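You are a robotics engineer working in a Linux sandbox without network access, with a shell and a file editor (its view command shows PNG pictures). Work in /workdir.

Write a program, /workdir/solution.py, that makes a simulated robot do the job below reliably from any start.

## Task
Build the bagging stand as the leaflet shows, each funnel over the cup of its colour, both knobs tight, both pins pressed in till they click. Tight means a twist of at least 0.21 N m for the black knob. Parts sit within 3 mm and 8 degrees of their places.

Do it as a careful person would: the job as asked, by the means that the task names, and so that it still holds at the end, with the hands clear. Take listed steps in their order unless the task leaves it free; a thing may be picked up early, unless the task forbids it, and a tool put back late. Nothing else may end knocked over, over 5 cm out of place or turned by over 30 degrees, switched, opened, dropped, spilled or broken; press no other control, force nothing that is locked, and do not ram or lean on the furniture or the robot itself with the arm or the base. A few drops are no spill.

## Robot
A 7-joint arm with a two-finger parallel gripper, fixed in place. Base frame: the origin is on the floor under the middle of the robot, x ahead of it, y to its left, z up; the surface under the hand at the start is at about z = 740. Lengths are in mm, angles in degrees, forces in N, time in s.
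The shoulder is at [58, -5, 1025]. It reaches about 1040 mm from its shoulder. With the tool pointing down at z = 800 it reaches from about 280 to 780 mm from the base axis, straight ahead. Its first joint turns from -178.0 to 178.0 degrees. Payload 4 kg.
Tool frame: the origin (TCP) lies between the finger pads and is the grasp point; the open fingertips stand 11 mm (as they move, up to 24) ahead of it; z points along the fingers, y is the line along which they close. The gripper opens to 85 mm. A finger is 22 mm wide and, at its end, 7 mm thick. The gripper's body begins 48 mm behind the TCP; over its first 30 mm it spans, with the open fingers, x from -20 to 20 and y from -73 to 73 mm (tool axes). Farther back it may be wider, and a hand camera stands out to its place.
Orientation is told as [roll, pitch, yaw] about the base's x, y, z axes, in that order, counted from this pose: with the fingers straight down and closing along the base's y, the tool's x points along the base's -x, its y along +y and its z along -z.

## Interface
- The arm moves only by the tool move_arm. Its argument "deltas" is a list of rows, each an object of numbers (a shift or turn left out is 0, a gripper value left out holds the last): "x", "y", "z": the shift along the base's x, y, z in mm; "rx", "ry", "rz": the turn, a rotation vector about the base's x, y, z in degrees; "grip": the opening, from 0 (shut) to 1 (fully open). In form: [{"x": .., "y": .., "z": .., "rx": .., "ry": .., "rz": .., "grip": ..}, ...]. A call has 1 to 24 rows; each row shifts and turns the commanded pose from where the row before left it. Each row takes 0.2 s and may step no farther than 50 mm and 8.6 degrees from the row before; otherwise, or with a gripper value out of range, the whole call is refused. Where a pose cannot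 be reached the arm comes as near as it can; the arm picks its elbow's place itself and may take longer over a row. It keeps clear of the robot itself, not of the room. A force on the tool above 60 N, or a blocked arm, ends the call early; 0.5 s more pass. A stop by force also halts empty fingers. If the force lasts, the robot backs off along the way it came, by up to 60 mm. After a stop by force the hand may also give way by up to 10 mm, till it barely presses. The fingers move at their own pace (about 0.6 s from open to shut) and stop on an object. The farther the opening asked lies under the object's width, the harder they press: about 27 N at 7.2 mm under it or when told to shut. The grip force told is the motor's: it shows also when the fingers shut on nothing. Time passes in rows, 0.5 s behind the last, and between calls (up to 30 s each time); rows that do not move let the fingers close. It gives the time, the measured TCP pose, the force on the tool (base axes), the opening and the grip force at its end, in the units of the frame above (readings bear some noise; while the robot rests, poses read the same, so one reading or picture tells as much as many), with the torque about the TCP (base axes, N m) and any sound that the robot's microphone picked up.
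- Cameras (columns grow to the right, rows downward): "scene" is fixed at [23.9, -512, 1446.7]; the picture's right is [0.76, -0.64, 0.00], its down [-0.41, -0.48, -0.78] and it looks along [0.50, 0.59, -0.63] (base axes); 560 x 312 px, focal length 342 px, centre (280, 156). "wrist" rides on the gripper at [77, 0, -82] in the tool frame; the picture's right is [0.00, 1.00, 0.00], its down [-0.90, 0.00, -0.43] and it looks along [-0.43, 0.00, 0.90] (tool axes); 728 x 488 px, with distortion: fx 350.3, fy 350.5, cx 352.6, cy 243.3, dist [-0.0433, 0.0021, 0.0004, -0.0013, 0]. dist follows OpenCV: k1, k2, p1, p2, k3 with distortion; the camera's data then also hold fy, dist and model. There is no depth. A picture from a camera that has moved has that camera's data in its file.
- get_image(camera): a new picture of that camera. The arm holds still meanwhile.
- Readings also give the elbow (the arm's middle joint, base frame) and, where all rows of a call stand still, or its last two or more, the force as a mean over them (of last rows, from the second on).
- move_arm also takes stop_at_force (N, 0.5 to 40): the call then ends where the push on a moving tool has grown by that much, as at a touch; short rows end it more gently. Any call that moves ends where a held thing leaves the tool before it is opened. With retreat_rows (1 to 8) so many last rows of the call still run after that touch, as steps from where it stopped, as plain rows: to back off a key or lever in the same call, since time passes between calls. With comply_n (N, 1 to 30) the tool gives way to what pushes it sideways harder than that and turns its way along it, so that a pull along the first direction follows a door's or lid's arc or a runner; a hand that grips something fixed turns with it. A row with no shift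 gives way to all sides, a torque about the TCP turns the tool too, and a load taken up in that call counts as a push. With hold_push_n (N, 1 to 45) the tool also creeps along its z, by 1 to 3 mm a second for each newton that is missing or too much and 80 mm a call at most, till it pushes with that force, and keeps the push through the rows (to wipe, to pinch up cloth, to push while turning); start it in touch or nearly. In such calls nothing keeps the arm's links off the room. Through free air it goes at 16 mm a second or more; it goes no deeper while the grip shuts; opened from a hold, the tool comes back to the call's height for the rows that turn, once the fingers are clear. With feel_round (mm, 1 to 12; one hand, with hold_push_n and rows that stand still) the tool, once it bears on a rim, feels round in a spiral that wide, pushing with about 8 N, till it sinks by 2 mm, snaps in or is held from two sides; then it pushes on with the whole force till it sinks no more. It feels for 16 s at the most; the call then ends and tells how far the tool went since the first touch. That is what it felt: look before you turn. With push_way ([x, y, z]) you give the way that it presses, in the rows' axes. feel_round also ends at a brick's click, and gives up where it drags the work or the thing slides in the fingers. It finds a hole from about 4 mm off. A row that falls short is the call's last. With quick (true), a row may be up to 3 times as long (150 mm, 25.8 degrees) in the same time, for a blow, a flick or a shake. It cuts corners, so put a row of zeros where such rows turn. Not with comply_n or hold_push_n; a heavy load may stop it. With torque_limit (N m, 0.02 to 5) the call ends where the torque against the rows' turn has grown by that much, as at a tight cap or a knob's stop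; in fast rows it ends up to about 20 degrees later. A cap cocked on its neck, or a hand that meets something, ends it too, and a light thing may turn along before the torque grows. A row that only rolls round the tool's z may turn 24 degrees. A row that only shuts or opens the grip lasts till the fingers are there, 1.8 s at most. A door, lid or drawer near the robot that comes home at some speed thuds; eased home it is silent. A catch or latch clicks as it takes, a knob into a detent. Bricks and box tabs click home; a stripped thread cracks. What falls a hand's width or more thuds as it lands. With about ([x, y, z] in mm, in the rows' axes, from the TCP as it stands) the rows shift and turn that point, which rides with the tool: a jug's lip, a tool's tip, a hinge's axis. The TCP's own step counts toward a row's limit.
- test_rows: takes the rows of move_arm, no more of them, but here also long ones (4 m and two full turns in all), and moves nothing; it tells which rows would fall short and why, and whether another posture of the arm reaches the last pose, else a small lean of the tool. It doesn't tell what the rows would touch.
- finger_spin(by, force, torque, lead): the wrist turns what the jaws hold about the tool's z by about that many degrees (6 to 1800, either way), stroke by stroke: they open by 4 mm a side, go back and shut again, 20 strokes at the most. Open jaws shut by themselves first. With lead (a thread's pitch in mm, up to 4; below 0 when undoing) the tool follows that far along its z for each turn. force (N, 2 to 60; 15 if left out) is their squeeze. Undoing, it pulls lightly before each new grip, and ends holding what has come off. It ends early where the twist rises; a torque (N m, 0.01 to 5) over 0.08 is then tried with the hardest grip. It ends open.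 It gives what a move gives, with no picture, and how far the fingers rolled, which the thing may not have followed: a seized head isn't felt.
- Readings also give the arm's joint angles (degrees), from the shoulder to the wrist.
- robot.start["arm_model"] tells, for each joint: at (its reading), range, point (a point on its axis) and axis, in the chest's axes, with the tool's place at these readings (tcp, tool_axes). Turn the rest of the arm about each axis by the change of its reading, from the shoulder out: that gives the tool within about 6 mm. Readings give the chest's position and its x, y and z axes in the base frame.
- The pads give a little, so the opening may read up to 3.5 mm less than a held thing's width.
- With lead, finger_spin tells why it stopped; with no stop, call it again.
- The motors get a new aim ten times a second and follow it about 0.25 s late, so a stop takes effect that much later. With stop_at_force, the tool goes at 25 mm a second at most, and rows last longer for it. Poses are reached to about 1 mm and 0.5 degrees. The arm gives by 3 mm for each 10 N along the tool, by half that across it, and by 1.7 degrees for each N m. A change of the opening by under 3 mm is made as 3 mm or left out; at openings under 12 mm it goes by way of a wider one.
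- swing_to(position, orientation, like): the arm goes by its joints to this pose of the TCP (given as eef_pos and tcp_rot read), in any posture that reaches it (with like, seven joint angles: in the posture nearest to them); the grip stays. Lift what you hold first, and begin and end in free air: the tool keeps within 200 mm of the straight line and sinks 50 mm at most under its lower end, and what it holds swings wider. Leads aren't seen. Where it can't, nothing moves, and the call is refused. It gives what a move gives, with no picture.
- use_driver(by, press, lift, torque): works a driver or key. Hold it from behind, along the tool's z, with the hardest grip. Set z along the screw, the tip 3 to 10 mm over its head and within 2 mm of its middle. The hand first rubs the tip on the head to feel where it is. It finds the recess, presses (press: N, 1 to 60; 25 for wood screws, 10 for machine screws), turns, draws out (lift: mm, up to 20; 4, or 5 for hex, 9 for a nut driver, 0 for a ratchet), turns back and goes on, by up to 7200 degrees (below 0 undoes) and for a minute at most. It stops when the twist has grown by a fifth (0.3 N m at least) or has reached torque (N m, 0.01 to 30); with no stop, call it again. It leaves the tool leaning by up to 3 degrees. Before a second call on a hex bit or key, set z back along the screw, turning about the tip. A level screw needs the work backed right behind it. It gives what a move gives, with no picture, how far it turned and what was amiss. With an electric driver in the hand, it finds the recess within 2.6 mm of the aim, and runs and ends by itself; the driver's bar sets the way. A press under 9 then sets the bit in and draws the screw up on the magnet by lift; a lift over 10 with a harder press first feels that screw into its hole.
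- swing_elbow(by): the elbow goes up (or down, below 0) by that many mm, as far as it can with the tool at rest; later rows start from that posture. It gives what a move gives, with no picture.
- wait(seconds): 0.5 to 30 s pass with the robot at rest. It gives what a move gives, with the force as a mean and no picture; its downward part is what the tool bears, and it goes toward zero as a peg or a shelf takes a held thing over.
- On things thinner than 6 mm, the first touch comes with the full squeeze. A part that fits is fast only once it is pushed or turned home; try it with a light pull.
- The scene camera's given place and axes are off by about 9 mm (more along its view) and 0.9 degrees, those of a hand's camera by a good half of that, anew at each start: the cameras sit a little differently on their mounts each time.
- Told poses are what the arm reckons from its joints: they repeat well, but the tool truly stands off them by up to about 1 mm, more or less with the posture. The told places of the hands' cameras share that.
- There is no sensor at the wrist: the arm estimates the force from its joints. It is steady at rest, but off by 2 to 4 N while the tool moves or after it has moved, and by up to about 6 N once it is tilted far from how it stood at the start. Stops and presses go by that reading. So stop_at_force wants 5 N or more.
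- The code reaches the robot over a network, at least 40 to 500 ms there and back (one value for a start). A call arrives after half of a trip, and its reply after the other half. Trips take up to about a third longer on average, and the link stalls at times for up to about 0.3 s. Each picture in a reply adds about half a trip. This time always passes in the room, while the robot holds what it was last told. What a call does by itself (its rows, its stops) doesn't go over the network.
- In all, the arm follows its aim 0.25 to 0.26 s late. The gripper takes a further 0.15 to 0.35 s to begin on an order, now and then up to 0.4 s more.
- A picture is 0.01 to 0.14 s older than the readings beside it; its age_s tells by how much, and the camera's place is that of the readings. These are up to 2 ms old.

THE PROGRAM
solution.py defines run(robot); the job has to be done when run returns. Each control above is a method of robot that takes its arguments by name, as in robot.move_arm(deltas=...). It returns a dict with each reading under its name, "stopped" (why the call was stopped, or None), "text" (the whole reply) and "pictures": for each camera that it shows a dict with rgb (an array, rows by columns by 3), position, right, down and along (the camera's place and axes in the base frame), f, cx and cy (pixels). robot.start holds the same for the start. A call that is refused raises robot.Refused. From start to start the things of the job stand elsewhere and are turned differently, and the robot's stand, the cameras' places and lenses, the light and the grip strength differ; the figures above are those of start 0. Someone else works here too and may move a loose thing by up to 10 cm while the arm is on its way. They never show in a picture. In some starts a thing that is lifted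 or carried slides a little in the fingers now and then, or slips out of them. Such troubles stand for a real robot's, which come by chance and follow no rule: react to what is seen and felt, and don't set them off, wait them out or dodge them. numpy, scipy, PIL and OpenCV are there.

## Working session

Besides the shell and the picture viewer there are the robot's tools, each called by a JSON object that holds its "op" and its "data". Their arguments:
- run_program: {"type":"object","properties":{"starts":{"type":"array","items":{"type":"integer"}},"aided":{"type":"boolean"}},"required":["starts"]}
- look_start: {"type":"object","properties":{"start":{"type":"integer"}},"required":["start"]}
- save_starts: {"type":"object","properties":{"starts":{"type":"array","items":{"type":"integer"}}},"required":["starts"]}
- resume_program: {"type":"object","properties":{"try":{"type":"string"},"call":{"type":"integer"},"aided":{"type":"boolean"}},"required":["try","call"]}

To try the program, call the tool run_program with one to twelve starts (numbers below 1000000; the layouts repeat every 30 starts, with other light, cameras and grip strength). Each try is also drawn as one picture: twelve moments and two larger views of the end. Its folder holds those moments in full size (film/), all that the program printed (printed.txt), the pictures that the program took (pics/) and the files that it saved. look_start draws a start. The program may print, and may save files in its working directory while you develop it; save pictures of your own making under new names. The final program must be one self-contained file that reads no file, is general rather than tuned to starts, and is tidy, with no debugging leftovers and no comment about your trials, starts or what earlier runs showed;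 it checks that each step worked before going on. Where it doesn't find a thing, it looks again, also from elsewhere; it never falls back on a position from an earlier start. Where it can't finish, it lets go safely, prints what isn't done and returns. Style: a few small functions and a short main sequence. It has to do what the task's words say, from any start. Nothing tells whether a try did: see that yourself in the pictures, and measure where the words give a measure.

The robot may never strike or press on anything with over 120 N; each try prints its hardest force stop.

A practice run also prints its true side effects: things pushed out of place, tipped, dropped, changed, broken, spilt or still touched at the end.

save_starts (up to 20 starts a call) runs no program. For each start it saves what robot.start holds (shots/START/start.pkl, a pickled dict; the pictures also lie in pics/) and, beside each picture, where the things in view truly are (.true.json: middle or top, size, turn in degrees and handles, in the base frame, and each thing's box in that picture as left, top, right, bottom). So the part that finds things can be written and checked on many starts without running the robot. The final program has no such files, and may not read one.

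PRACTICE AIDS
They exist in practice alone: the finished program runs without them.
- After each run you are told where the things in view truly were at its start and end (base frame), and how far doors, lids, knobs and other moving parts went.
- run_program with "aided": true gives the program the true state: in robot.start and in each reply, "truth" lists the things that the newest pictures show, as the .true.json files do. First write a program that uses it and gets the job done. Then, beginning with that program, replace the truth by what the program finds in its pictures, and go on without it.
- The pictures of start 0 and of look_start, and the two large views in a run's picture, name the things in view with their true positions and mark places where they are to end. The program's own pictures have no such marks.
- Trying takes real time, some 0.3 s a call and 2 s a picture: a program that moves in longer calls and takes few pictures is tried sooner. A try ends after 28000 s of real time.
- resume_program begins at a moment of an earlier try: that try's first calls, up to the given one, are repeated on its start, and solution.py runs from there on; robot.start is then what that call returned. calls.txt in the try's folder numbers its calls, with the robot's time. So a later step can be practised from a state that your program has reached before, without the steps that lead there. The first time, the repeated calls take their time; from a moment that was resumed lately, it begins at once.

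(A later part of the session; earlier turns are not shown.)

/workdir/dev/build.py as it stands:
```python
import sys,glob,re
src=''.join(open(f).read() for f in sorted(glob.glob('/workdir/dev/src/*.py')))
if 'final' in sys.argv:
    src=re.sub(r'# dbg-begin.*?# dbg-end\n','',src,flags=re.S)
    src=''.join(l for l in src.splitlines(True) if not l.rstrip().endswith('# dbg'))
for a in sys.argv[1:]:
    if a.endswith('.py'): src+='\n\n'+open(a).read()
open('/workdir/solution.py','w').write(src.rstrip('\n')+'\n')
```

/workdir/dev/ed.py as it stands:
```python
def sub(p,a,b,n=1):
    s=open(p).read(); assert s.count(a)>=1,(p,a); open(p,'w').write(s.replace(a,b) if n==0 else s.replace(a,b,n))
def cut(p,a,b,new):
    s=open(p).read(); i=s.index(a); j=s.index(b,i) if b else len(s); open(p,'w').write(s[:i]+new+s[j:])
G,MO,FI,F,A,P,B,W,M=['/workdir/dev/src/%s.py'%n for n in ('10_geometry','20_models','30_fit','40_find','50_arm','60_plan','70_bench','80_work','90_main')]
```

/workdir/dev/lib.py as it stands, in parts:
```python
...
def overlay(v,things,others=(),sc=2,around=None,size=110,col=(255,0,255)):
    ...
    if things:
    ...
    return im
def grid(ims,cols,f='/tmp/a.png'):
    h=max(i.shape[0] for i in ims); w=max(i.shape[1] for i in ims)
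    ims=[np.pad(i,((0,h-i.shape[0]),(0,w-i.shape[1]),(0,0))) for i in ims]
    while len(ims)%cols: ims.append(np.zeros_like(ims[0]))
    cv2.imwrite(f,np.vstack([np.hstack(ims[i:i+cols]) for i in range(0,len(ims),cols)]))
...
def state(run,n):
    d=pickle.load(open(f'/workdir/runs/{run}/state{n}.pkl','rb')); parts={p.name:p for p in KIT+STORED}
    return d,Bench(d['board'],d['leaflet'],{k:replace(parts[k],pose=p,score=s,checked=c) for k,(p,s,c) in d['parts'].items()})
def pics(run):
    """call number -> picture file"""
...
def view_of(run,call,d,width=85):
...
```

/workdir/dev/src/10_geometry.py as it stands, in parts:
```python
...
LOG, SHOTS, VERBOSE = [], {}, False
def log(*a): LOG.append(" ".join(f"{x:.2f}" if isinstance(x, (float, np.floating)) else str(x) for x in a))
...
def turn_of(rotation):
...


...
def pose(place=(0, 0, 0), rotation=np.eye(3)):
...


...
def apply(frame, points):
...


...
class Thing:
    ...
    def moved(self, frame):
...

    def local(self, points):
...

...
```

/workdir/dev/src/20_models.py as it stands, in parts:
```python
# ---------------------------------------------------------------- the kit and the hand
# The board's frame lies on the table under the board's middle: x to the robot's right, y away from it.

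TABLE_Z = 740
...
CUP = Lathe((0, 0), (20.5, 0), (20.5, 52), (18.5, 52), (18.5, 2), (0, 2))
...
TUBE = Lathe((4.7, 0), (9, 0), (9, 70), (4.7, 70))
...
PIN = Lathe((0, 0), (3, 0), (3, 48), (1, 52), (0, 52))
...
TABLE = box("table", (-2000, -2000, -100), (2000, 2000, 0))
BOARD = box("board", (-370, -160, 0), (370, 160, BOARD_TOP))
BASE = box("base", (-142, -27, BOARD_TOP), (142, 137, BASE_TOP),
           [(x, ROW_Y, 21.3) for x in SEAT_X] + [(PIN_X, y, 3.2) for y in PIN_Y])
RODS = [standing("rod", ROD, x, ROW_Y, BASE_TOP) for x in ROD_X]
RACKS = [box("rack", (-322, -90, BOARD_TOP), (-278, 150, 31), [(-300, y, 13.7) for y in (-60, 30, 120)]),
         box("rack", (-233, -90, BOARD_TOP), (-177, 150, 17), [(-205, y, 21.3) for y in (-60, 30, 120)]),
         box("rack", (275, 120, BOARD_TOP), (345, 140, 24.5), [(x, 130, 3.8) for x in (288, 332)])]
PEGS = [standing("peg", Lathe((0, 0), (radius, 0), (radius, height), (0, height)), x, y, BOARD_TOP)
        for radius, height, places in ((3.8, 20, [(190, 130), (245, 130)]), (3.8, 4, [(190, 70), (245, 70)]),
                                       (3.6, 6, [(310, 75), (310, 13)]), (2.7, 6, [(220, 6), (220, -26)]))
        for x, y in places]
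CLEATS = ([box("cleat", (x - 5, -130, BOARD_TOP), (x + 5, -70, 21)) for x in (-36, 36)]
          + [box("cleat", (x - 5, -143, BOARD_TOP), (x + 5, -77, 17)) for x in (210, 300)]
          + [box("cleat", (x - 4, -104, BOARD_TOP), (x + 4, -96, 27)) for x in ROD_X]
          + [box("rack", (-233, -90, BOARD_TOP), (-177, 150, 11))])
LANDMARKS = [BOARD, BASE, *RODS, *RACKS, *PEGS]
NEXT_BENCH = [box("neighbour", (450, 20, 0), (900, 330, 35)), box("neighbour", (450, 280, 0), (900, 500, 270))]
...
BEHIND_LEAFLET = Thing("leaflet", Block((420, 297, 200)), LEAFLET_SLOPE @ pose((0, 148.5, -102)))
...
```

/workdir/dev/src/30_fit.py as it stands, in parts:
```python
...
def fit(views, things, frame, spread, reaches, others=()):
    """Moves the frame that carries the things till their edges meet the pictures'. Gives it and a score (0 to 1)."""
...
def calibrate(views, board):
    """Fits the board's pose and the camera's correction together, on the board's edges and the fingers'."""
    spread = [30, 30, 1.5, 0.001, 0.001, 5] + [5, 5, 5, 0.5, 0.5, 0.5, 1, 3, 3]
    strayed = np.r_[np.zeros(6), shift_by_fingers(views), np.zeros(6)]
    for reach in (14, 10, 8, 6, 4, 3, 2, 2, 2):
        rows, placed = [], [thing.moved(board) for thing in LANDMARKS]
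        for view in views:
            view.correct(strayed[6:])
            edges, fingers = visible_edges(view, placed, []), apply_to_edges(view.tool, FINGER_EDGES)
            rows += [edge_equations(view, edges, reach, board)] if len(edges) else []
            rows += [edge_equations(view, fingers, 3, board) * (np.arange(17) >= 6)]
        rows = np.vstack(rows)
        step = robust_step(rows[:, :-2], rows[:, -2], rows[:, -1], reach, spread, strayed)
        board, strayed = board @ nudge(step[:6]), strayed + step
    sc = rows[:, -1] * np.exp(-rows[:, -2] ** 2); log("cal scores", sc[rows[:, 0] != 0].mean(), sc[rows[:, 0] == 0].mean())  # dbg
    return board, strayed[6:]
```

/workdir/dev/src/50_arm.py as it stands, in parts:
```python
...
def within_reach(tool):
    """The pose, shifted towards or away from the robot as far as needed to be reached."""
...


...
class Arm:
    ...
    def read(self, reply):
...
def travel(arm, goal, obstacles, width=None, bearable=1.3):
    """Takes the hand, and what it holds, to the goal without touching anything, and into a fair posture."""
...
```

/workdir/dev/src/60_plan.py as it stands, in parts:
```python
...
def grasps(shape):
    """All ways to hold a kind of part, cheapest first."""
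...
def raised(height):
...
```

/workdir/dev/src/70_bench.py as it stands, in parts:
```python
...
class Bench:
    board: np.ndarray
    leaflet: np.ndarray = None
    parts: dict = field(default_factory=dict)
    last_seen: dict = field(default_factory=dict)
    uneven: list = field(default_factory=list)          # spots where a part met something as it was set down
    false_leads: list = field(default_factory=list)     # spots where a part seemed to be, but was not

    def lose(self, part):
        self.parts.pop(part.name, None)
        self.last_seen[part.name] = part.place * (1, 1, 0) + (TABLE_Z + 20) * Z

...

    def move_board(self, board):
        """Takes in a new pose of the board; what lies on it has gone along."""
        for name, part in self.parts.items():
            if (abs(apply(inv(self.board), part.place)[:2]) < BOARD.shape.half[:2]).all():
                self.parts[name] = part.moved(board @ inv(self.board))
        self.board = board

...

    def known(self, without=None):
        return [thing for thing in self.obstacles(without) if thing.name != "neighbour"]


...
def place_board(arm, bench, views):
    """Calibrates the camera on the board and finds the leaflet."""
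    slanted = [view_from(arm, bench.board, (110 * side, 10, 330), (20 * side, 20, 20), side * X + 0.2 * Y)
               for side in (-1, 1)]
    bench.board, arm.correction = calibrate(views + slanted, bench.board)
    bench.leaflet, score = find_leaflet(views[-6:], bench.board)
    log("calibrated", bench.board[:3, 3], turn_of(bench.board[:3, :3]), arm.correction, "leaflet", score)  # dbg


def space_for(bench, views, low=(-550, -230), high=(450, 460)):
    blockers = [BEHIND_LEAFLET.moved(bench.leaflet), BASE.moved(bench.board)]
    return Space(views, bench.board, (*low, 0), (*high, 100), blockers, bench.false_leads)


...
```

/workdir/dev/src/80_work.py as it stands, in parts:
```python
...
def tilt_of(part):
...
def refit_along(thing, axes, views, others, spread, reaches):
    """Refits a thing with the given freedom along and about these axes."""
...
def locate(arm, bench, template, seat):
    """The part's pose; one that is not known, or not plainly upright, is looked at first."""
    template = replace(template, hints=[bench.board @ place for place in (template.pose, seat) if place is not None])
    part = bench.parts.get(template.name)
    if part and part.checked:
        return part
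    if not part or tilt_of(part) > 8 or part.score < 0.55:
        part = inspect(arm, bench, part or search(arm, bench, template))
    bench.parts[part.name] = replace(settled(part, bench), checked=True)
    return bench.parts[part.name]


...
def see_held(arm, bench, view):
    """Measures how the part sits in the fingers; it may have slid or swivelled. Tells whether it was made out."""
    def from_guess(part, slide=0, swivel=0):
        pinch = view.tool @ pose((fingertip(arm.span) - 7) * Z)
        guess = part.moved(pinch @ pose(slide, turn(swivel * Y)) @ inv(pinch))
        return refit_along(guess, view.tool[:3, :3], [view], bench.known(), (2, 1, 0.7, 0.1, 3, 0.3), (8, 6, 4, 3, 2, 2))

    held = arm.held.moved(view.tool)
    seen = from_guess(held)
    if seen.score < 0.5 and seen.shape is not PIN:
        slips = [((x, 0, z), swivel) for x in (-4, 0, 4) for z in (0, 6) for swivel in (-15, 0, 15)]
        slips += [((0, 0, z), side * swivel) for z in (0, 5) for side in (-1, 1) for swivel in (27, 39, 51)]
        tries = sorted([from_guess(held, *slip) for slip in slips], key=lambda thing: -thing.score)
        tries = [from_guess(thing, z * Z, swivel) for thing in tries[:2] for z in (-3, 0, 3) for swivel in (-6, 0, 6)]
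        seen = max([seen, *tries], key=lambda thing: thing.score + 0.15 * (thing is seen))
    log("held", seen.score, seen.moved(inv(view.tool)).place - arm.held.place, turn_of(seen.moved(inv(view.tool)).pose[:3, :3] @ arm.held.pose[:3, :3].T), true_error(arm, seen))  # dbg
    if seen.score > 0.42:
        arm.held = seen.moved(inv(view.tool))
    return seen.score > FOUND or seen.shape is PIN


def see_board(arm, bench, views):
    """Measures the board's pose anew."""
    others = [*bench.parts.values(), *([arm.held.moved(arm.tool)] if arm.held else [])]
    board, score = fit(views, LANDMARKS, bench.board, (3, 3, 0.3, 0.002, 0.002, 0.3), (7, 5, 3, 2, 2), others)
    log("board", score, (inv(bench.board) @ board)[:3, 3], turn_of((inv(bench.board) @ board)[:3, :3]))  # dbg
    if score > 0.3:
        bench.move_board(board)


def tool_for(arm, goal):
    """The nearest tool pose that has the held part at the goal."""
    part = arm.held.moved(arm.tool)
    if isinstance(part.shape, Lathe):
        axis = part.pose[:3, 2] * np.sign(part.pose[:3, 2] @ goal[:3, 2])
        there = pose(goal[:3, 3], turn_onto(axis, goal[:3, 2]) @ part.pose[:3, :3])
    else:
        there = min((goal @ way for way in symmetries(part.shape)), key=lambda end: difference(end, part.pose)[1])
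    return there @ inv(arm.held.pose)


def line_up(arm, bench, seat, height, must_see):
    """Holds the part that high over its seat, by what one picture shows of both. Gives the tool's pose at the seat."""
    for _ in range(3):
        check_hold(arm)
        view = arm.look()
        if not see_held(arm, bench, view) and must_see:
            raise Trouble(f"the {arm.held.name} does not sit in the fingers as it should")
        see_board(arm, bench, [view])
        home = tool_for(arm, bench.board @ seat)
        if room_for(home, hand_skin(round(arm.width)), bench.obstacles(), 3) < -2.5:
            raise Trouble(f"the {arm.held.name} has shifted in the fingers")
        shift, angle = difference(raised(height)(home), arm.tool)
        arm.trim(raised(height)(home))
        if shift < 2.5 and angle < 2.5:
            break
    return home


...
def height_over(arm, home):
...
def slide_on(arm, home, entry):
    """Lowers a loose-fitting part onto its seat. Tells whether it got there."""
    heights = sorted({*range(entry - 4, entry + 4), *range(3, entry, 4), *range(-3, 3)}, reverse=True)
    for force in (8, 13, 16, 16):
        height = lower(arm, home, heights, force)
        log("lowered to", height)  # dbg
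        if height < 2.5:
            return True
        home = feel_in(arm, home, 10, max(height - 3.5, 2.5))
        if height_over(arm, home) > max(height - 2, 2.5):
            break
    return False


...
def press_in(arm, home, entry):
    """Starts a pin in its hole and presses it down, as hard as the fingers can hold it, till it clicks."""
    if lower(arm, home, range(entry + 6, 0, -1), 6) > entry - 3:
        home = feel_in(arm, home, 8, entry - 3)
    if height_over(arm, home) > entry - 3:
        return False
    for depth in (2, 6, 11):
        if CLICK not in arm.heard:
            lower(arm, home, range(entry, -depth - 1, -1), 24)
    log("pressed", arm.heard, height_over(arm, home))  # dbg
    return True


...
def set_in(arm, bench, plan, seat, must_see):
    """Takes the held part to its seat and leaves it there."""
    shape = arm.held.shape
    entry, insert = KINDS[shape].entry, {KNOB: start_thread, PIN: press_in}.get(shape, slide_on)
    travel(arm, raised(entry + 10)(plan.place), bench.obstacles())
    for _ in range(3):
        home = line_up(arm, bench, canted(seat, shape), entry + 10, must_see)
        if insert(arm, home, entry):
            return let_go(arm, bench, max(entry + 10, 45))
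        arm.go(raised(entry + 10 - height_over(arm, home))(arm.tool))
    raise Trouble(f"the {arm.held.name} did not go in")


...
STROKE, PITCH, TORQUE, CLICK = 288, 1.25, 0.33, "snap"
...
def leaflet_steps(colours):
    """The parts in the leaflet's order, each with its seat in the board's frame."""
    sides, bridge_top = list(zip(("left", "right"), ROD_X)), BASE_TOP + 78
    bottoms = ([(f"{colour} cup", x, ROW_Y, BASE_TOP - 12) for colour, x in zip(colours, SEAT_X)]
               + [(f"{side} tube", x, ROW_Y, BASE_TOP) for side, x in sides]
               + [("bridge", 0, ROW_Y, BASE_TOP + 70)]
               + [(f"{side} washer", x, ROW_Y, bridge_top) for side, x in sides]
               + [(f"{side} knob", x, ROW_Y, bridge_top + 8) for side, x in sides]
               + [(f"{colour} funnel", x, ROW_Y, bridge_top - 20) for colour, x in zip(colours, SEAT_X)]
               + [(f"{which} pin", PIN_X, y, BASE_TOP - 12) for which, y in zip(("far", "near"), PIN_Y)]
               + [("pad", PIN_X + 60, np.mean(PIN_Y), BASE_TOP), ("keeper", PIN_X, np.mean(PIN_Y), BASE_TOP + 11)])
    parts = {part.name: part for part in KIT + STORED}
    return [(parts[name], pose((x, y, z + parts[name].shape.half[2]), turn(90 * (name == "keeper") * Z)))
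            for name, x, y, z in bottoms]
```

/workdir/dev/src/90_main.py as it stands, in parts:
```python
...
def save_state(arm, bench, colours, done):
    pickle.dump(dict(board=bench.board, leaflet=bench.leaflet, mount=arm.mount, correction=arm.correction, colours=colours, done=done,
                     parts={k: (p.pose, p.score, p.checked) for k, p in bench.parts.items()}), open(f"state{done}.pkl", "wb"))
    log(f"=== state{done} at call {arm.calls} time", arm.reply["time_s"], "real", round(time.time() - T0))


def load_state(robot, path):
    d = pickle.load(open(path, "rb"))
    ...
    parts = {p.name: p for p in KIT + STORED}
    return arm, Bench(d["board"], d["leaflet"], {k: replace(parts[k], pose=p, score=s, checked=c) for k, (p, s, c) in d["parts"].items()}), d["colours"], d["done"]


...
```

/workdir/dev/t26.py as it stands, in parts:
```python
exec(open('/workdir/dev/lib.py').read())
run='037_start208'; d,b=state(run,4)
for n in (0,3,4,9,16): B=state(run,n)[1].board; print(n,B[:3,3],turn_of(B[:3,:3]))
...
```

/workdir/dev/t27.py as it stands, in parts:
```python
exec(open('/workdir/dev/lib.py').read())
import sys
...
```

```bash
cd /workdir; cat > /tmp/e.py <<'EOF'
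exec(open('/workdir/dev/ed.py').read())
sub(MO,'LANDMARKS = [BOARD, BASE, *RODS, *RACKS, *PEGS]','STAND, FITTINGS = [BASE, *RODS], [BOARD, *RACKS, *PEGS]')
sub(MO,"# The board's frame lies on the table under the board's middle: x to the robot's right, y away from it.",
"# The board's frame lies on the table under the board's middle: x to the robot's right, y away from it.\n# The stand's base is loose on the board; its frame is the same as long as it has not been pushed.")
sub(FI,'for thing in LANDMARKS]','for thing in STAND + FITTINGS]')
sub(B,'''    leaflet: np.ndarray = None
''','''    base: np.ndarray = None
    leaflet: np.ndarray = None
''')
cut(B,'    def move_board','    def known','''    def carry(self, support, before, after):
        """Moves the parts that lie on a support along with its frame."""
        for name, part in self.parts.items():
            if (abs(support.moved(before).local(part.place)[:2]) < support.shape.half[:2]).all():
                self.parts[name] = part.moved(after @ inv(before))

    def move_board(self, board):
        self.carry(BOARD, self.board, board)
        self.board, self.base = board, board @ inv(self.board) @ self.base

    def move_base(self, base):
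        self.carry(BASE, self.base, base)
        self.base = base

    def obstacles(self, without=None):
        return ([thing.moved(self.board) for thing in (TABLE, *FITTINGS, *CLEATS, *NEXT_BENCH)]
                + [thing.moved(self.base) for thing in STAND] + [BEHIND_LEAFLET.moved(self.leaflet)]
                + [part for part in self.parts.values() if without is None or part.name != without.name])

''')
sub(B,'''    bench.board, arm.correction = calibrate(views + slanted, bench.board)
''','''    bench.board, arm.correction = calibrate(views + slanted, bench.board)
    bench.base = bench.board
''')
sub(B,'BASE.moved(bench.board)]','BASE.moved(bench.base)]')
cut(W,'def see_board','def tool_for','''def see_stand(arm, bench, views):
    """Measures anew where the board lies, and the base on it."""
    others = [*bench.parts.values(), *([arm.held.moved(arm.tool)] if arm.held else [])]
    landmarks = FITTINGS + [thing.moved(inv(bench.board) @ bench.base) for thing in STAND]
    board, score = fit(views, landmarks, bench.board, (3, 3, 0.3, 0.002, 0.002, 0.3), (7, 5, 3, 2, 2), others)
    log("board", score, (inv(bench.board) @ board)[:3, 3], turn_of((inv(bench.board) @ board)[:3, :3]))  # dbg
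    if score > 0.3:
        bench.move_board(board)
    base, score = fit(views, STAND, bench.base, (1, 1, 0.002, 0.002, 0.002, 0.3), (7, 5, 3, 2, 2), others)
    if score < 0.45:
        pushed = fit(views, STAND, bench.base, (5, 5, 0.002, 0.002, 0.002, 2), (24, 16, 10, 7, 5, 3, 2, 2), others)
        base, score = pushed if pushed[1] > 0.6 else (base, score)
    log("base", score, apply(inv(bench.board) @ base, (0, 55, 0))[:2] - (0, 55), turn_of((inv(bench.board) @ base)[:3, :3])[2])  # dbg
    if score > 0.38:
        bench.move_base(base)


''')
sub(W,'see_board(','see_stand(',0)
sub(W,'bench.board @ seat','bench.base @ seat',0)
sub(W,'''hints=[bench.board @ place for place in (template.pose, seat) if place is not None])''','''hints=[bench.base @ seat] + [bench.board @ template.pose] * (template.pose is not None))''') if 0 else 0
sub(M,"each with its seat in the board's frame","each with its seat in the base's frame")
sub(M,'dict(board=bench.board,','dict(board=bench.board, base=bench.base,')
sub(M,'Bench(d["board"], d["leaflet"]','Bench(d["board"], d.get("base", d["board"]), d["leaflet"]')
sub('/workdir/dev/lib.py',"Bench(d['board'],d['leaflet']","Bench(d['board'],d.get('base',d['board']),d['leaflet']")
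sub(W,'''    if seen.score < 0.5 and seen.shape is not PIN:
''','''    if seen.score < (0.62 if seen.shape in (TUBE, CUP) else 0.5) and seen.shape is not PIN:
''')
sub(W,'''        tries = sorted([from_guess''','''        slips += [(-sunk * view.tool[2, :3], 0) for sunk in (8, 14, 20, 26, 32)]
        tries = sorted([from_guess''')
sub(W,'''        if height_over(arm, home) > max(height - 2, 2.5):
            break
    return False''','''        if height_over(arm, home) > max(height - 2, 2.5):
            break
    return entry - height_over(arm, home) > 55''')
sub(W,'''    """Lowers a loose-fitting part onto its seat. Tells whether it got there."""''','''    """Lowers a loose-fitting part onto its seat. Tells whether it got there, or well down a rod."""''')
sub(W,'''    if height_over(arm, home) > entry - 3:
        return False
    for depth''','''    if height_over(arm, home) > entry - 3:
        return CLICK in arm.heard
    for depth''')
sub(W,'travel(arm, raised(entry + 10)(plan.place), bench.obstacles())','travel(arm, within_reach(raised(entry + 28)(plan.place)), bench.obstacles())')
EOF
python /tmp/e.py; grep -n 'LANDMARKS\|Bench(' dev/src/*.py dev/{chain,mock,lib,x7}.py | cut -c1-150; cat > dev/t25.py <<'EOF'
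exec(open('/workdir/dev/lib.py').read())
import types
run='037_start208'; d,b=state(run,3); p=b.parts.pop('left tube')
for call in (146,154,156,227,229):
  if call not in pics(run): continue
  v=view_of(run,call,d)
  for g in [g for g in grasps(TUBE) if g.lean==(0 if call<200 else 12)][:1]:
        arm=types.SimpleNamespace(held=replace(p,pose=inv(g.tool)),span=g.width); LOG.clear(); t=time.time()
        see_held(arm,b,v); print(call,g.lean,round(g.cost,1),LOG[-1],round(tilt_of(arm.held.moved(v.tool))),arm.held.moved(v.tool).place,round(time.time()-t,1))
v=view_of(run,146,d)
for z in range(0,36,4):
    g=grasps(TUBE)[0]; h=replace(p,pose=inv(g.tool)).moved(v.tool@pose(z*Z)); r=refit_along(h,v.tool[:3,:3],[v],b.known(),(2, 1, 0.7, 0.1, 3, 0.3), (8, 6, 4, 3, 2, 2)); print(z,round(r.score,2),(r.place-h.place).round(1))
cv2.imwrite('/tmp/a.png',overlay(v,[replace(p,pose=inv(g.tool)).moved(v.tool@pose(24*Z))],sc=1.2))
EOF
python dev/t25.py
```

```text
dev/src/70_bench.py:110:    bench = Bench(board)
dev/src/90_main.py:34:    return arm, Bench(d["board"], d["leaflet"], {k: replace(parts[k], pose=p, score=s, checked=c) for k, (p, s, c) in d["parts"]
dev/chain.py:7:        bench=Bench(B); bench.leaflet,_=find_leaflet(V,B); bench.parts={p.name:p.moved(B) for p in STORED}
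dev/chain.py:14:    return Bench(d['board'],d['leaflet'],{k:replace(parts[k],pose=p,score=s,checked=c) for k,(p,s,c) in d['parts'].items()})
dev/lib.py:46:    return d,Bench(d['board'],d['leaflet'],{k:replace(parts[k],pose=p,score=s,checked=c) for k,(p,s,c) in d['parts'].items()})Traceback (most recent call last):
  File "/tmp/e.py", line 56, in <module>
    sub(M,"each with its seat in the board's frame","each with its seat in the base's frame")
    ~~~^^^^^^^^^^^^^^^^^^^^^^^^^^^^^^^^^^^^^^^^^^^^^^^^^^^^^^^^^^^^^^^^^^^^^^^^^^^^^^^^^^^^^^
  File "<string>", line 2, in sub
AssertionError: ('/workdir/dev/src/90_main.py', "each with its seat in the board's frame")
Traceback (most recent call last):
  File "/workdir/dev/t25.py", line 3, in <module>
    run='037_start208'; d,b=state(run,3); p=b.parts.pop('left tube')
                                            ~~~~~~~~~~~^^^^^^^^^^^^^
KeyError: 'left tube'
```

View /tmp/a.png

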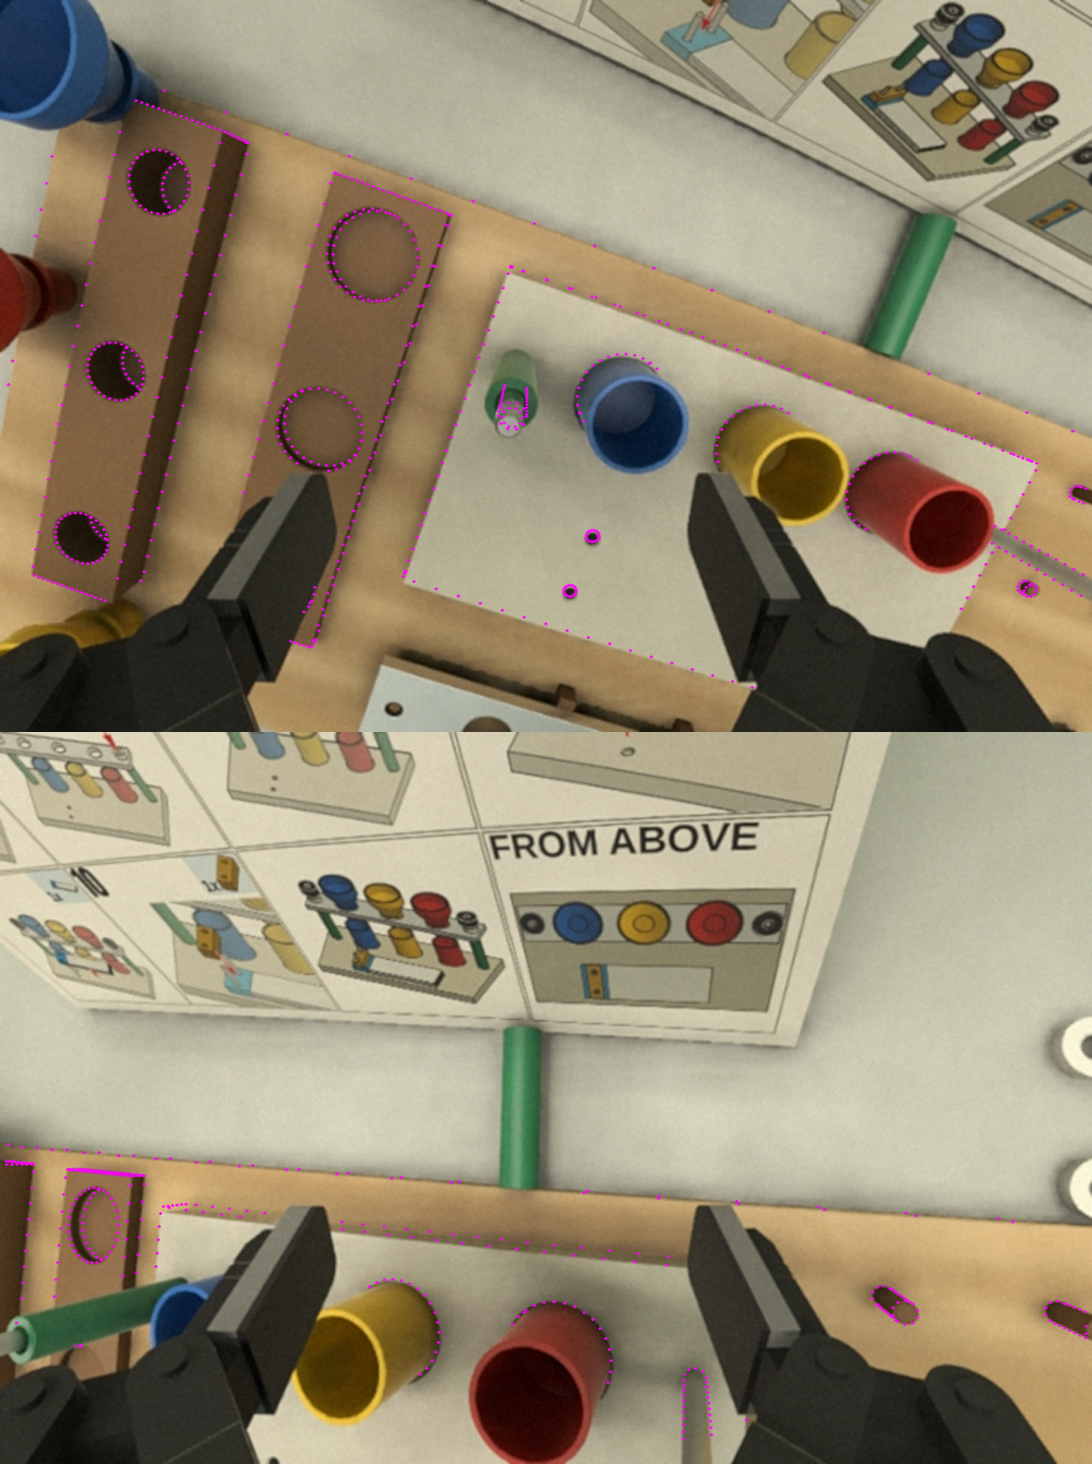

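```bash
cd /workdir; python - <<'EOF'
s=open('/tmp/e.py').read()
i=s.index('sub(M,"each with'); rest=s[i:].replace('sub(M,"each with','sub(W,"each with')
rest=rest.replace("sub(M,'dict(board","sub(M,'dict(board")
open('/tmp/e2.py','w').write("exec(open('/workdir/dev/ed.py').read())\n"+rest)
EOF
grep -n "each with its seat" dev/src/*.py; python /tmp/e2.py && sed -i "s/Bench(d\['board'\],d\['leaflet'\]/Bench(d['board'],d.get('base',d['board']),d['leaflet']/; s/bench=Bench(B);/bench=Bench(B,B);/" dev/chain.py && python dev/t25.py
```

```text
dev/src/80_work.py:410:    """The parts in the leaflet's order, each with its seat in the board's frame."""
146 0 0.0 held 0.88 [-1.03 -0.15 25.99] [-0.03  0.32  0.  ]  0 [556.1  203.1  881.42] 0.6
154 0 0.0 held 0.86 [-1.64 -0.06 25.87] [-0.02 -0.76 -0.  ]  1 [555.32 203.39 882.42] 0.6
156 0 0.0 held 0.85 [-1.49 -0.06 25.71] [-0.04 -0.64  0.01]  2 [556.77 203.95 882.46] 0.5
0 0.52 [-1.  -0.2 -0.7]
4 0.6 [-0.6 -0.  -0.7]
8 0.58 [-0.7 -0.  -0.4]
12 0.46 [ 1.1  0.4 -1.4]
16 0.62 [-0.1  0.1 -1.2]
20 0.7 [-0.4  0.  -1. ]
24 0.86 [-0.5  0.  -1. ]
28 0.85 [-1.5 -0.2  0.9]
32 0.75 [-1.8 -0.3  0.6]
```

```bash
cd /workdir; sed -i 's/(0.62 if seen.shape in (TUBE, CUP) else 0.5)/(0.7 if seen.shape in (TUBE, CUP) else 0.5)/' dev/src/80_work.py; echo 'dict()' > options.txt; python dev/build.py; python -c "import solution" && echo ok; python -m pyflakes solution.py 2>&1 | head; grep -n 'bench.board' dev/src/80_work.py | cut -c1-160;  timeout 500 python dev/mock.py 037_start208 2>&1 | tail -3 | cut -c1-200
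```

```text
ok
python3.13: No module named pyflakes
30:    template = replace(template, hints=[bench.board @ place for place in (template.pose, seat) if place is not None])
119:    landmarks = FITTINGS + [thing.moved(inv(bench.board) @ bench.base) for thing in STAND]
120:    board, score = fit(views, landmarks, bench.board, (3, 3, 0.3, 0.002, 0.002, 0.3), (7, 5, 3, 2, 2), others)
121:    log("board", score, (inv(bench.board) @ board)[:3, 3], turn_of((inv(bench.board) @ board)[:3, :3]))  # dbg
128:    log("base", score, apply(inv(bench.board) @ base, (0, 55, 0))[:2] - (0, 55), turn_of((inv(bench.board) @ base)[:3, :3])[2])  # dbg
333:        leaning = bench.board[:3, :3] @ turn(90 * Z) @ turn(-12 * Y) @ turn(180 * Z) @ TOOL_DOWN
037_start208 rows 719 swings 44 51 s ['.] 0 0 45', '0 0 45.00', '.] 0 0 45', '.] 0 0 45', '0 0 45.00', '0 0 45.00', '0 0 45.00', '0 0 45.00', '8 0 45.00', '0 0 45.00', '8 0 45.00', '.] 0 0 45', '6 0 4
```

```bash
cd /workdir; cat > /tmp/e.py <<'EOF'
exec(open('/workdir/dev/ed.py').read())
sub(W,'''    template = replace(template, hints=[bench.board @ place for place in (template.pose, seat) if place is not None])
''','''    stored = [] if template.pose is None else [bench.board @ template.pose]
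    template = replace(template, hints=[*stored, bench.base @ seat])
''')
sub(W,'leaning = bench.board[:3, :3]','leaning = bench.base[:3, :3]')
EOF
python /tmp/e.py; python dev/build.py; python -c "import solution" && echo ok
```

```text
ok
```

{"op": "run_program", "data": {"starts": [211,213,218,223], "aided": true}}

```text
start 211: the program ran to its end; ended at 1469 s after 760 calls; force stops 1, the hardest at 60 N; side effects: none; picture: runs/038_start211/film.png
truly, at the start (base frame, mm): funnel bridge middle [410.0, 30.0, 765.0], turned -90.0 degrees; blue catch cup middle [540.0, 235.0, 777.0], turned -90.0 degrees; blue stand funnel middle [707.0, 380.0, 770.0], turned -32.0 degrees; yellow catch cup middle [630.0, 235.0, 777.0], turned -90.0 degrees; yellow stand funnel middle [484.0, 375.0, 779.0], turned -51.0 degrees; red catch cup middle [385.0, 249.0, 775.0], turned -23.0 degrees; red stand funnel middle [361.0, 373.0, 779.0], turned -74.0 degrees; spacer tube middle [795.0, -203.0, 775.0], turned -17.0 degrees; thick washer middle [675.0, -341.0, 749.0], turned -65.0 degrees; spacer tube middle [855.0, -230.0, 775.0], turned 146.0 degrees; thick washer middle [745.0, -225.0, 744.0], turned -64.0 degrees; bag pad middle [400.0, -230.0, 762.0], turned -90.0 degrees; brass keeper bar middle [585.0, -352.0, 752.0], turned -8.0 degrees; black knob middle [584.0, -247.0, 758.0], turned -44.0 degrees; black knob middle [528.0, -354.0, 752.0], turned -134.0 degrees; bag pin middle [640.0, -258.0, 777.0], turned -90.0 degrees
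truly, at the end (base frame, mm): funnel bridge middle [609.0, 30.0, 839.0], turned -90.0 degrees; blue catch cup middle [608.0, 103.0, 779.0], turned -60.0 degrees; blue stand funnel middle [609.0, 102.0, 853.0], turned -18.0 degrees; yellow catch cup middle [609.0, 30.0, 779.0], turned -113.0 degrees; yellow stand funnel middle [609.0, 30.0, 853.0], turned -54.0 degrees; red catch cup middle [609.0, -42.0, 779.0], turned -123.0 degrees; red stand funnel middle [609.0, -42.0, 853.0], turned -174.0 degrees; spacer tube middle [608.0, 154.0, 800.0], turned 167.0 degrees; spacer tube middle [609.0, -94.0, 800.0], turned -39.0 degrees; bag pad middle [401.0, -230.0, 762.0], turned -90.0 degrees; brass keeper bar middle [585.0, -352.0, 752.0], turned -9.0 degrees; black knob middle [608.0, -94.0, 860.0], turned -44.0 degrees; black knob middle [609.0, 154.0, 860.0], turned -49.0 degrees; bag pin middle [539.0, 90.0, 779.0], turned -37.0 degrees; bag pin middle [508.0, 92.0, 779.0], turned 22.0 degrees; bagging stand work board middle [510.0, 30.0, 755.0], turned -90.0 degrees
stopped on the way: stopped in row 12: the held thing left the tool; the commanded pose is now the measured one; trying again
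stopped on the way: stopped in row 9: the held thing left the tool; the commanded pose is now the measured one; trying again
the near pin is not in the fingers; trying again
the near pin is not home; trying again
the near pin is not home; trying again
the near pin is not home; trying again
the near pin is not home; trying again
the near pin is not home; trying again
the near pin is not home; trying again
the near pin is not home; trying again
the near pin is not home; trying again
Stopped: the near pin could not be fitted. Not fitted: near pin, pad, keeper.

start 213: the program ran to its end; ended at 863 s after 454 calls; force stops 0; side effects: none; picture: runs/038_start213/film.png
truly, at the start (base frame, mm): funnel bridge middle [339.0, 240.0, 765.0], turned -45.0 degrees; blue catch cup middle [190.0, 278.0, 770.0], turned -48.0 degrees; blue stand funnel middle [338.0, 662.0, 770.0], turned -139.0 degrees; yellow catch cup middle [350.0, 541.0, 777.0], turned -45.0 degrees; yellow stand funnel middle [123.0, 373.0, 779.0], turned -130.0 degrees; red catch cup middle [223.0, 414.0, 777.0], turned -45.0 degrees; red stand funnel middle [20.0, 523.0, 761.0], turned 43.0 degrees; spacer tube middle [762.0, 325.0, 775.0], turned -114.0 degrees; thick washer middle [665.0, 166.0, 753.0], turned 106.0 degrees; spacer tube middle [853.0, 275.0, 775.0], turned -176.0 degrees; thick washer middle [721.0, 117.0, 753.0], turned 57.0 degrees; bag pad middle [516.0, 50.0, 762.0], turned -45.0 degrees; brass keeper bar middle [636.0, 33.0, 755.0], turned 124.0 degrees; black knob middle [744.0, 262.0, 749.0], turned 5.0 degrees; black knob middle [513.0, 163.0, 758.0], turned 59.0 degrees; bag pin middle [706.0, 199.0, 777.0], turned -45.0 degrees
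truly, at the end (base frame, mm): funnel bridge middle [479.0, 381.0, 839.0], turned -45.0 degrees; blue catch cup middle [428.0, 431.0, 779.0], turned -105.0 degrees; blue stand funnel middle [428.0, 433.0, 853.0], turned -123.0 degrees; yellow catch cup middle [480.0, 381.0, 779.0], turned -69.0 degrees; yellow stand funnel middle [480.0, 381.0, 853.0], turned 153.0 degrees; red catch cup middle [531.0, 330.0, 779.0], turned -132.0 degrees; red stand funnel middle [530.0, 330.0, 853.0], turned -54.0 degrees; spacer tube middle [567.0, 293.0, 800.0], turned -136.0 degrees; thick washer middle [391.0, 469.0, 847.0], turned 175.0 degrees; spacer tube middle [392.0, 468.0, 800.0], turned -137.0 degrees; bag pad middle [418.0, 321.0, 770.0], turned -45.0 degrees; brass keeper bar middle [377.0, 363.0, 782.0], turned 135.0 degrees; black knob middle [391.0, 468.0, 860.0], turned 13.0 degrees; black knob middle [567.0, 293.0, 860.0], turned 90.0 degrees; bag pin middle [387.0, 374.0, 779.0], turned -16.0 degrees; bag pin middle [365.0, 351.0, 779.0], turned 31.0 degrees
The stand is built.

start 218: the program ran to its end; ended at 1126 s after 521 calls; force stops 0; side effects: none; picture: runs/038_start218/film.png
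truly, at the start (base frame, mm): funnel bridge middle [360.0, 130.0, 765.0], turned -90.0 degrees; blue catch cup middle [341.0, 548.0, 760.0], turned 12.0 degrees; blue stand funnel middle [661.0, 468.0, 770.0], turned 129.0 degrees; yellow catch cup middle [580.0, 335.0, 777.0], turned -90.0 degrees; yellow stand funnel middle [483.0, 388.0, 779.0], turned -106.0 degrees; red catch cup middle [309.0, 336.0, 775.0], turned 133.0 degrees; red stand funnel middle [501.0, 548.0, 761.0], turned 122.0 degrees; spacer tube middle [607.0, -37.0, 784.0], turned 110.0 degrees; thick washer middle [735.0, -242.0, 744.0], turned 45.0 degrees; spacer tube middle [538.0, -137.0, 784.0], turned 109.0 degrees; bag pad middle [350.0, -130.0, 762.0], turned -90.0 degrees; brass keeper bar middle [454.0, -255.0, 751.0], turned 54.0 degrees; black knob middle [556.0, -44.0, 758.0], turned -7.0 degrees; black knob middle [418.0, -142.0, 758.0], turned -98.0 degrees; bag pin middle [590.0, -158.0, 777.0], turned -90.0 degrees; bag pin middle [590.0, -202.0, 777.0], turned -90.0 degrees
truly, at the end (base frame, mm): funnel bridge middle [558.0, 131.0, 839.0], turned -90.0 degrees; blue catch cup middle [557.0, 203.0, 779.0], turned 110.0 degrees; blue stand funnel middle [558.0, 203.0, 853.0], turned 132.0 degrees; yellow catch cup middle [558.0, 131.0, 779.0], turned -106.0 degrees; yellow stand funnel middle [558.0, 132.0, 853.0], turned -100.0 degrees; red stand funnel middle [558.0, 58.0, 853.0], turned 63.0 degrees; spacer tube middle [557.0, 255.0, 800.0], turned 162.0 degrees; bag pad middle [472.0, 130.0, 770.0], turned -90.0 degrees; brass keeper bar middle [472.0, 190.0, 782.0], turned 90.0 degrees; black knob middle [558.0, 7.0, 860.0], turned 13.0 degrees; black knob middle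 [557.0, 255.0, 860.0], turned -69.0 degrees; bag pin middle [488.0, 190.0, 779.0], turned -59.0 degrees; bag pin middle [456.0, 190.0, 779.0], turned -27.0 degrees; bagging stand work board middle [460.0, 131.0, 755.0], turned -90.0 degrees; stand base middle [516.0, 131.0, 806.0], turned -90.0 degrees; bagging stand leaflet middle [739.0, 135.0, 873.0], turned -92.0 degrees
The stand is built.

start 223: the program ran to its end; ended at 1757 s after 932 calls; force stops 0; side effects: none; picture: runs/038_start223/film.png
truly, at the start (base frame, mm): funnel bridge middle [360.0, 130.0, 765.0], turned -90.0 degrees; blue catch cup middle [490.0, 335.0, 777.0], turned -90.0 degrees; blue stand funnel middle [573.0, 480.0, 779.0], turned -104.0 degrees; yellow catch cup middle [652.0, 477.0, 766.0], turned 24.0 degrees; yellow stand funnel middle [347.0, 529.0, 761.0], turned -143.0 degrees; red catch cup middle [319.0, 377.0, 775.0], turned 49.0 degrees; red stand funnel middle [416.0, 520.0, 761.0], turned 130.0 degrees; spacer tube middle [693.0, -108.0, 775.0], turned -151.0 degrees; thick washer middle [595.0, -244.0, 750.0], turned -162.0 degrees; spacer tube middle [810.0, -142.0, 775.0], turned 64.0 degrees; thick washer middle [616.0, -127.0, 753.0], turned 168.0 degrees; bag pad middle [350.0, -130.0, 762.0], turned -90.0 degrees; brass keeper bar middle [463.0, -67.0, 755.0], turned 53.0 degrees; black knob middle [545.0, -214.0, 758.0], turned 167.0 degrees; black knob middle [470.0, -129.0, 758.0], turned -44.0 degrees; bag pin middle [590.0, -158.0, 777.0], turned -90.0 degrees
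truly, at the end (base frame, mm): funnel bridge middle [559.0, 131.0, 839.0], turned -90.0 degrees; blue catch cup middle [559.0, 203.0, 779.0], turned -73.0 degrees; blue stand funnel middle [559.0, 204.0, 853.0], turned -111.0 degrees; yellow catch cup middle [559.0, 132.0, 779.0], turned 15.0 degrees; yellow stand funnel middle [559.0, 132.0, 853.0], turned -84.0 degrees; red catch cup middle [558.0, 60.0, 779.0], turned 50.0 degrees; red stand funnel middle [559.0, 59.0, 853.0], turned 24.0 degrees; spacer tube middle [559.0, 8.0, 800.0], turned -139.0 degrees; thick washer middle [559.0, 7.0, 847.0], turned -45.0 degrees; spacer tube middle [559.0, 255.0, 800.0], turned 101.0 degrees; thick washer middle [559.0, 255.0, 847.0], turned -178.0 degrees; bag pad middle [350.0, -129.0, 762.0], turned -90.0 degrees; brass keeper bar middle [463.0, -66.0, 755.0], turned 53.0 degrees; black knob middle [558.0, 7.0, 860.0], turned 168.0 degrees; black knob middle [558.0, 255.0, 860.0], turned 13.0 degrees; bag pin middle [488.0, 191.0, 780.0], turned -60.0 degrees
the right washer is not where it seemed to be; trying again
the right washer is not in the fingers; trying again
the right washer has shifted in the fingers; trying again
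the yellow funnel is not in the fingers; trying again
stopped on the way: stopped in row 10: the held thing left the tool; the commanded pose is now the measured one; trying again
the near pin has shifted in the fingers; trying again
the near pin is not in the fingers; trying again
the near pin is not home; trying again
the near pin is not home; trying again
the near pin is not home; trying again
the near pin is not home; trying again
the near pin is not home; trying again
the near pin is not where it seemed to be; trying again
Stopped: the near pin could not be fitted. Not fitted: near pin, pad, keeper.
```

```bash
cd /workdir; cat > dev/sec.sh <<'EOF'
#!/bin/bash
# sec.sh RUN STEP : the notes of one step, with only those moves that were stopped or heard something
sed -n "/=== state$2 /,/=== state$(($2+1)) /p" /workdir/runs/$1/log.txt | grep -v -E 'look$|^swung|^board|^straighten' | sed -E 's/ +/ /g; s/^(#[0-9]+ \[[^]]*\]) \[[^]]*\]/\1/; s/t=[0-9/]*//; s/stopped in row ([0-9]+):.*by as much( a)?/stop\1/' | awk '!/^#/ || /stop|thud|[a-z]{4} *$/' | cut -c1-${3:-125}
EOF
bash dev/sec.sh 038_start211 14 | head -70
```

```text
=== state14 at call 527 time 1077.40 real 1956
plan near pin True 0.03 22 leans 0.01 0.01
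confirm near pin 0.61 [ 0.26 0.09 -0.02] 1.25 | truth [ 0.1 -0.3 0.6] tilt 0
#534 [ 572.2 -103.1 931.5] [-0.3 -2.3 -0.9] 0.00  stopped in row 9: the held thing left the tool; the commande thud
TROUBLE stopped on the way: stopped in row 9: the held thing left the tool; the commanded pose is now the measured one 
search near pin 3 0.52 [185.87 91.46 17.98]
inspected 0.41 [236.53 156.68 8.58] 89.60 | truth [-62.4 53.3 4. ] tilt 90
plan near pin True 14.37 14 leans 35.00 55.01
confirm near pin 0.33 [0.41 0.73 0. ] 0.44 | truth [-62.8 52.6 0.7] tilt 90
TROUBLE the near pin is not in the fingers 
search near pin 3 0.43 [184.96 93.04 11.71]
inspected 0.49 [183.49 92.47 15.04] 90.89 | truth [ 1.8 0.2 -2.5] tilt 90
plan near pin True 9.39 22 leans 35.00 55.01
confirm near pin 0.43 [ 0.29 -0.01 -0. ] 2.52 | truth [1.5 0.3 0.5] tilt 90
held 0.65 [ 0.4 0.2 -0.24] [-0.02 2.01 -0.31] | truth [-0.5 0.6 0.4] tilt 177
base 0.65 [-0.14 0.24] 0.17
held 0.67 [ 0.02 -0.04 0.03] [0. 0.15 0.02] | truth [ 0.5 -0. 0.4] tilt 179
base 0.63 [-0.16 0.18] 0.16
#593 [505.5 114.2 788.4] [-0.6 -1.7 3.5] 6.10  stop12 
pressed thud -0.51
#602 [506.4 88.9 828.7] [-0.6 -0.7 2.7] 0.00  stop22 
TROUBLE the near pin is not home 
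search near pin 3 0.48 [-60.82 -3.16 35.74]
inspected 0.57 [-59.91 -2.71 39.82] 5.91 | truth [ 0.6 -0.1 0.2] tilt 174
#624 [500.2 87.9 827.4] [-2.6 -1.9 3.7] 0.00  stop22 
TROUBLE the near pin is not home 
search near pin 3 0.65 [-59.67 -2.67 39.59]
inspected 0.56 [-59.95 -2.19 41.65] 5.30 | truth [ 0.1 -0.1 -1.6] tilt 174
#646 [501.6 87. 827.6] [-1.7 -2.2 2.9] 0.00  stop21 
TROUBLE the near pin is not home 
search near pin 3 0.50 [-59.9 -3.56 37.92]
inspected 0.55 [-62.14 -2.95 43.43] 5.36 | truth [ 0.8 -1.3 -3.4] tilt 174
#668 [501.6 87.5 827.7] [ 0.6 -2.5 3. ] 0.00  stop21 
TROUBLE the near pin is not home 
search near pin 3 0.51 [-61.05 -3.8 39.63]
inspected 0.48 [-60.86 -3.22 43.18] 6.19 | truth [ 0.1 1. -3.2] tilt 175
#690 [500.7 86.1 828.6] [ 0.4 -1.1 2.5] 2.90  stopped in row 13: the force on the tool passed its limit at 
TROUBLE the near pin is not home 
search near pin 3 0.60 [-59.9 -4.71 39.48]
inspected 0.57 [-60.1 -4.75 40.59] 1.82 | truth [ 0.6 -0.2 -0.6] tilt 180
#712 [501.2 86.8 827.5] [-0.1 -0.3 1.5] 0.00  stop22 
TROUBLE the near pin is not home 
search near pin 3 0.48 [-60.25 -3.94 40.13]
inspected 0.47 [-61.77 -3. 42.56] 3.42 | truth [-0.1 0.1 -2.5] tilt 175
#734 [504.1 87.7 828.3] [-1.1 -1.4 2.3] 0.00  stop22 
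TROUBLE the near pin is not home 
search near pin 3 0.56 [-60.6 -3.54 36.35]
inspected 0.49 [-61.17 -3.14 41.39] 7.34 | truth [ 1. 0.7 -1.4] tilt 174
#756 [500.8 87. 826.9] [ 0. -1.5 -1.5] 0.00  stop22 
TROUBLE the near pin is not home 
```

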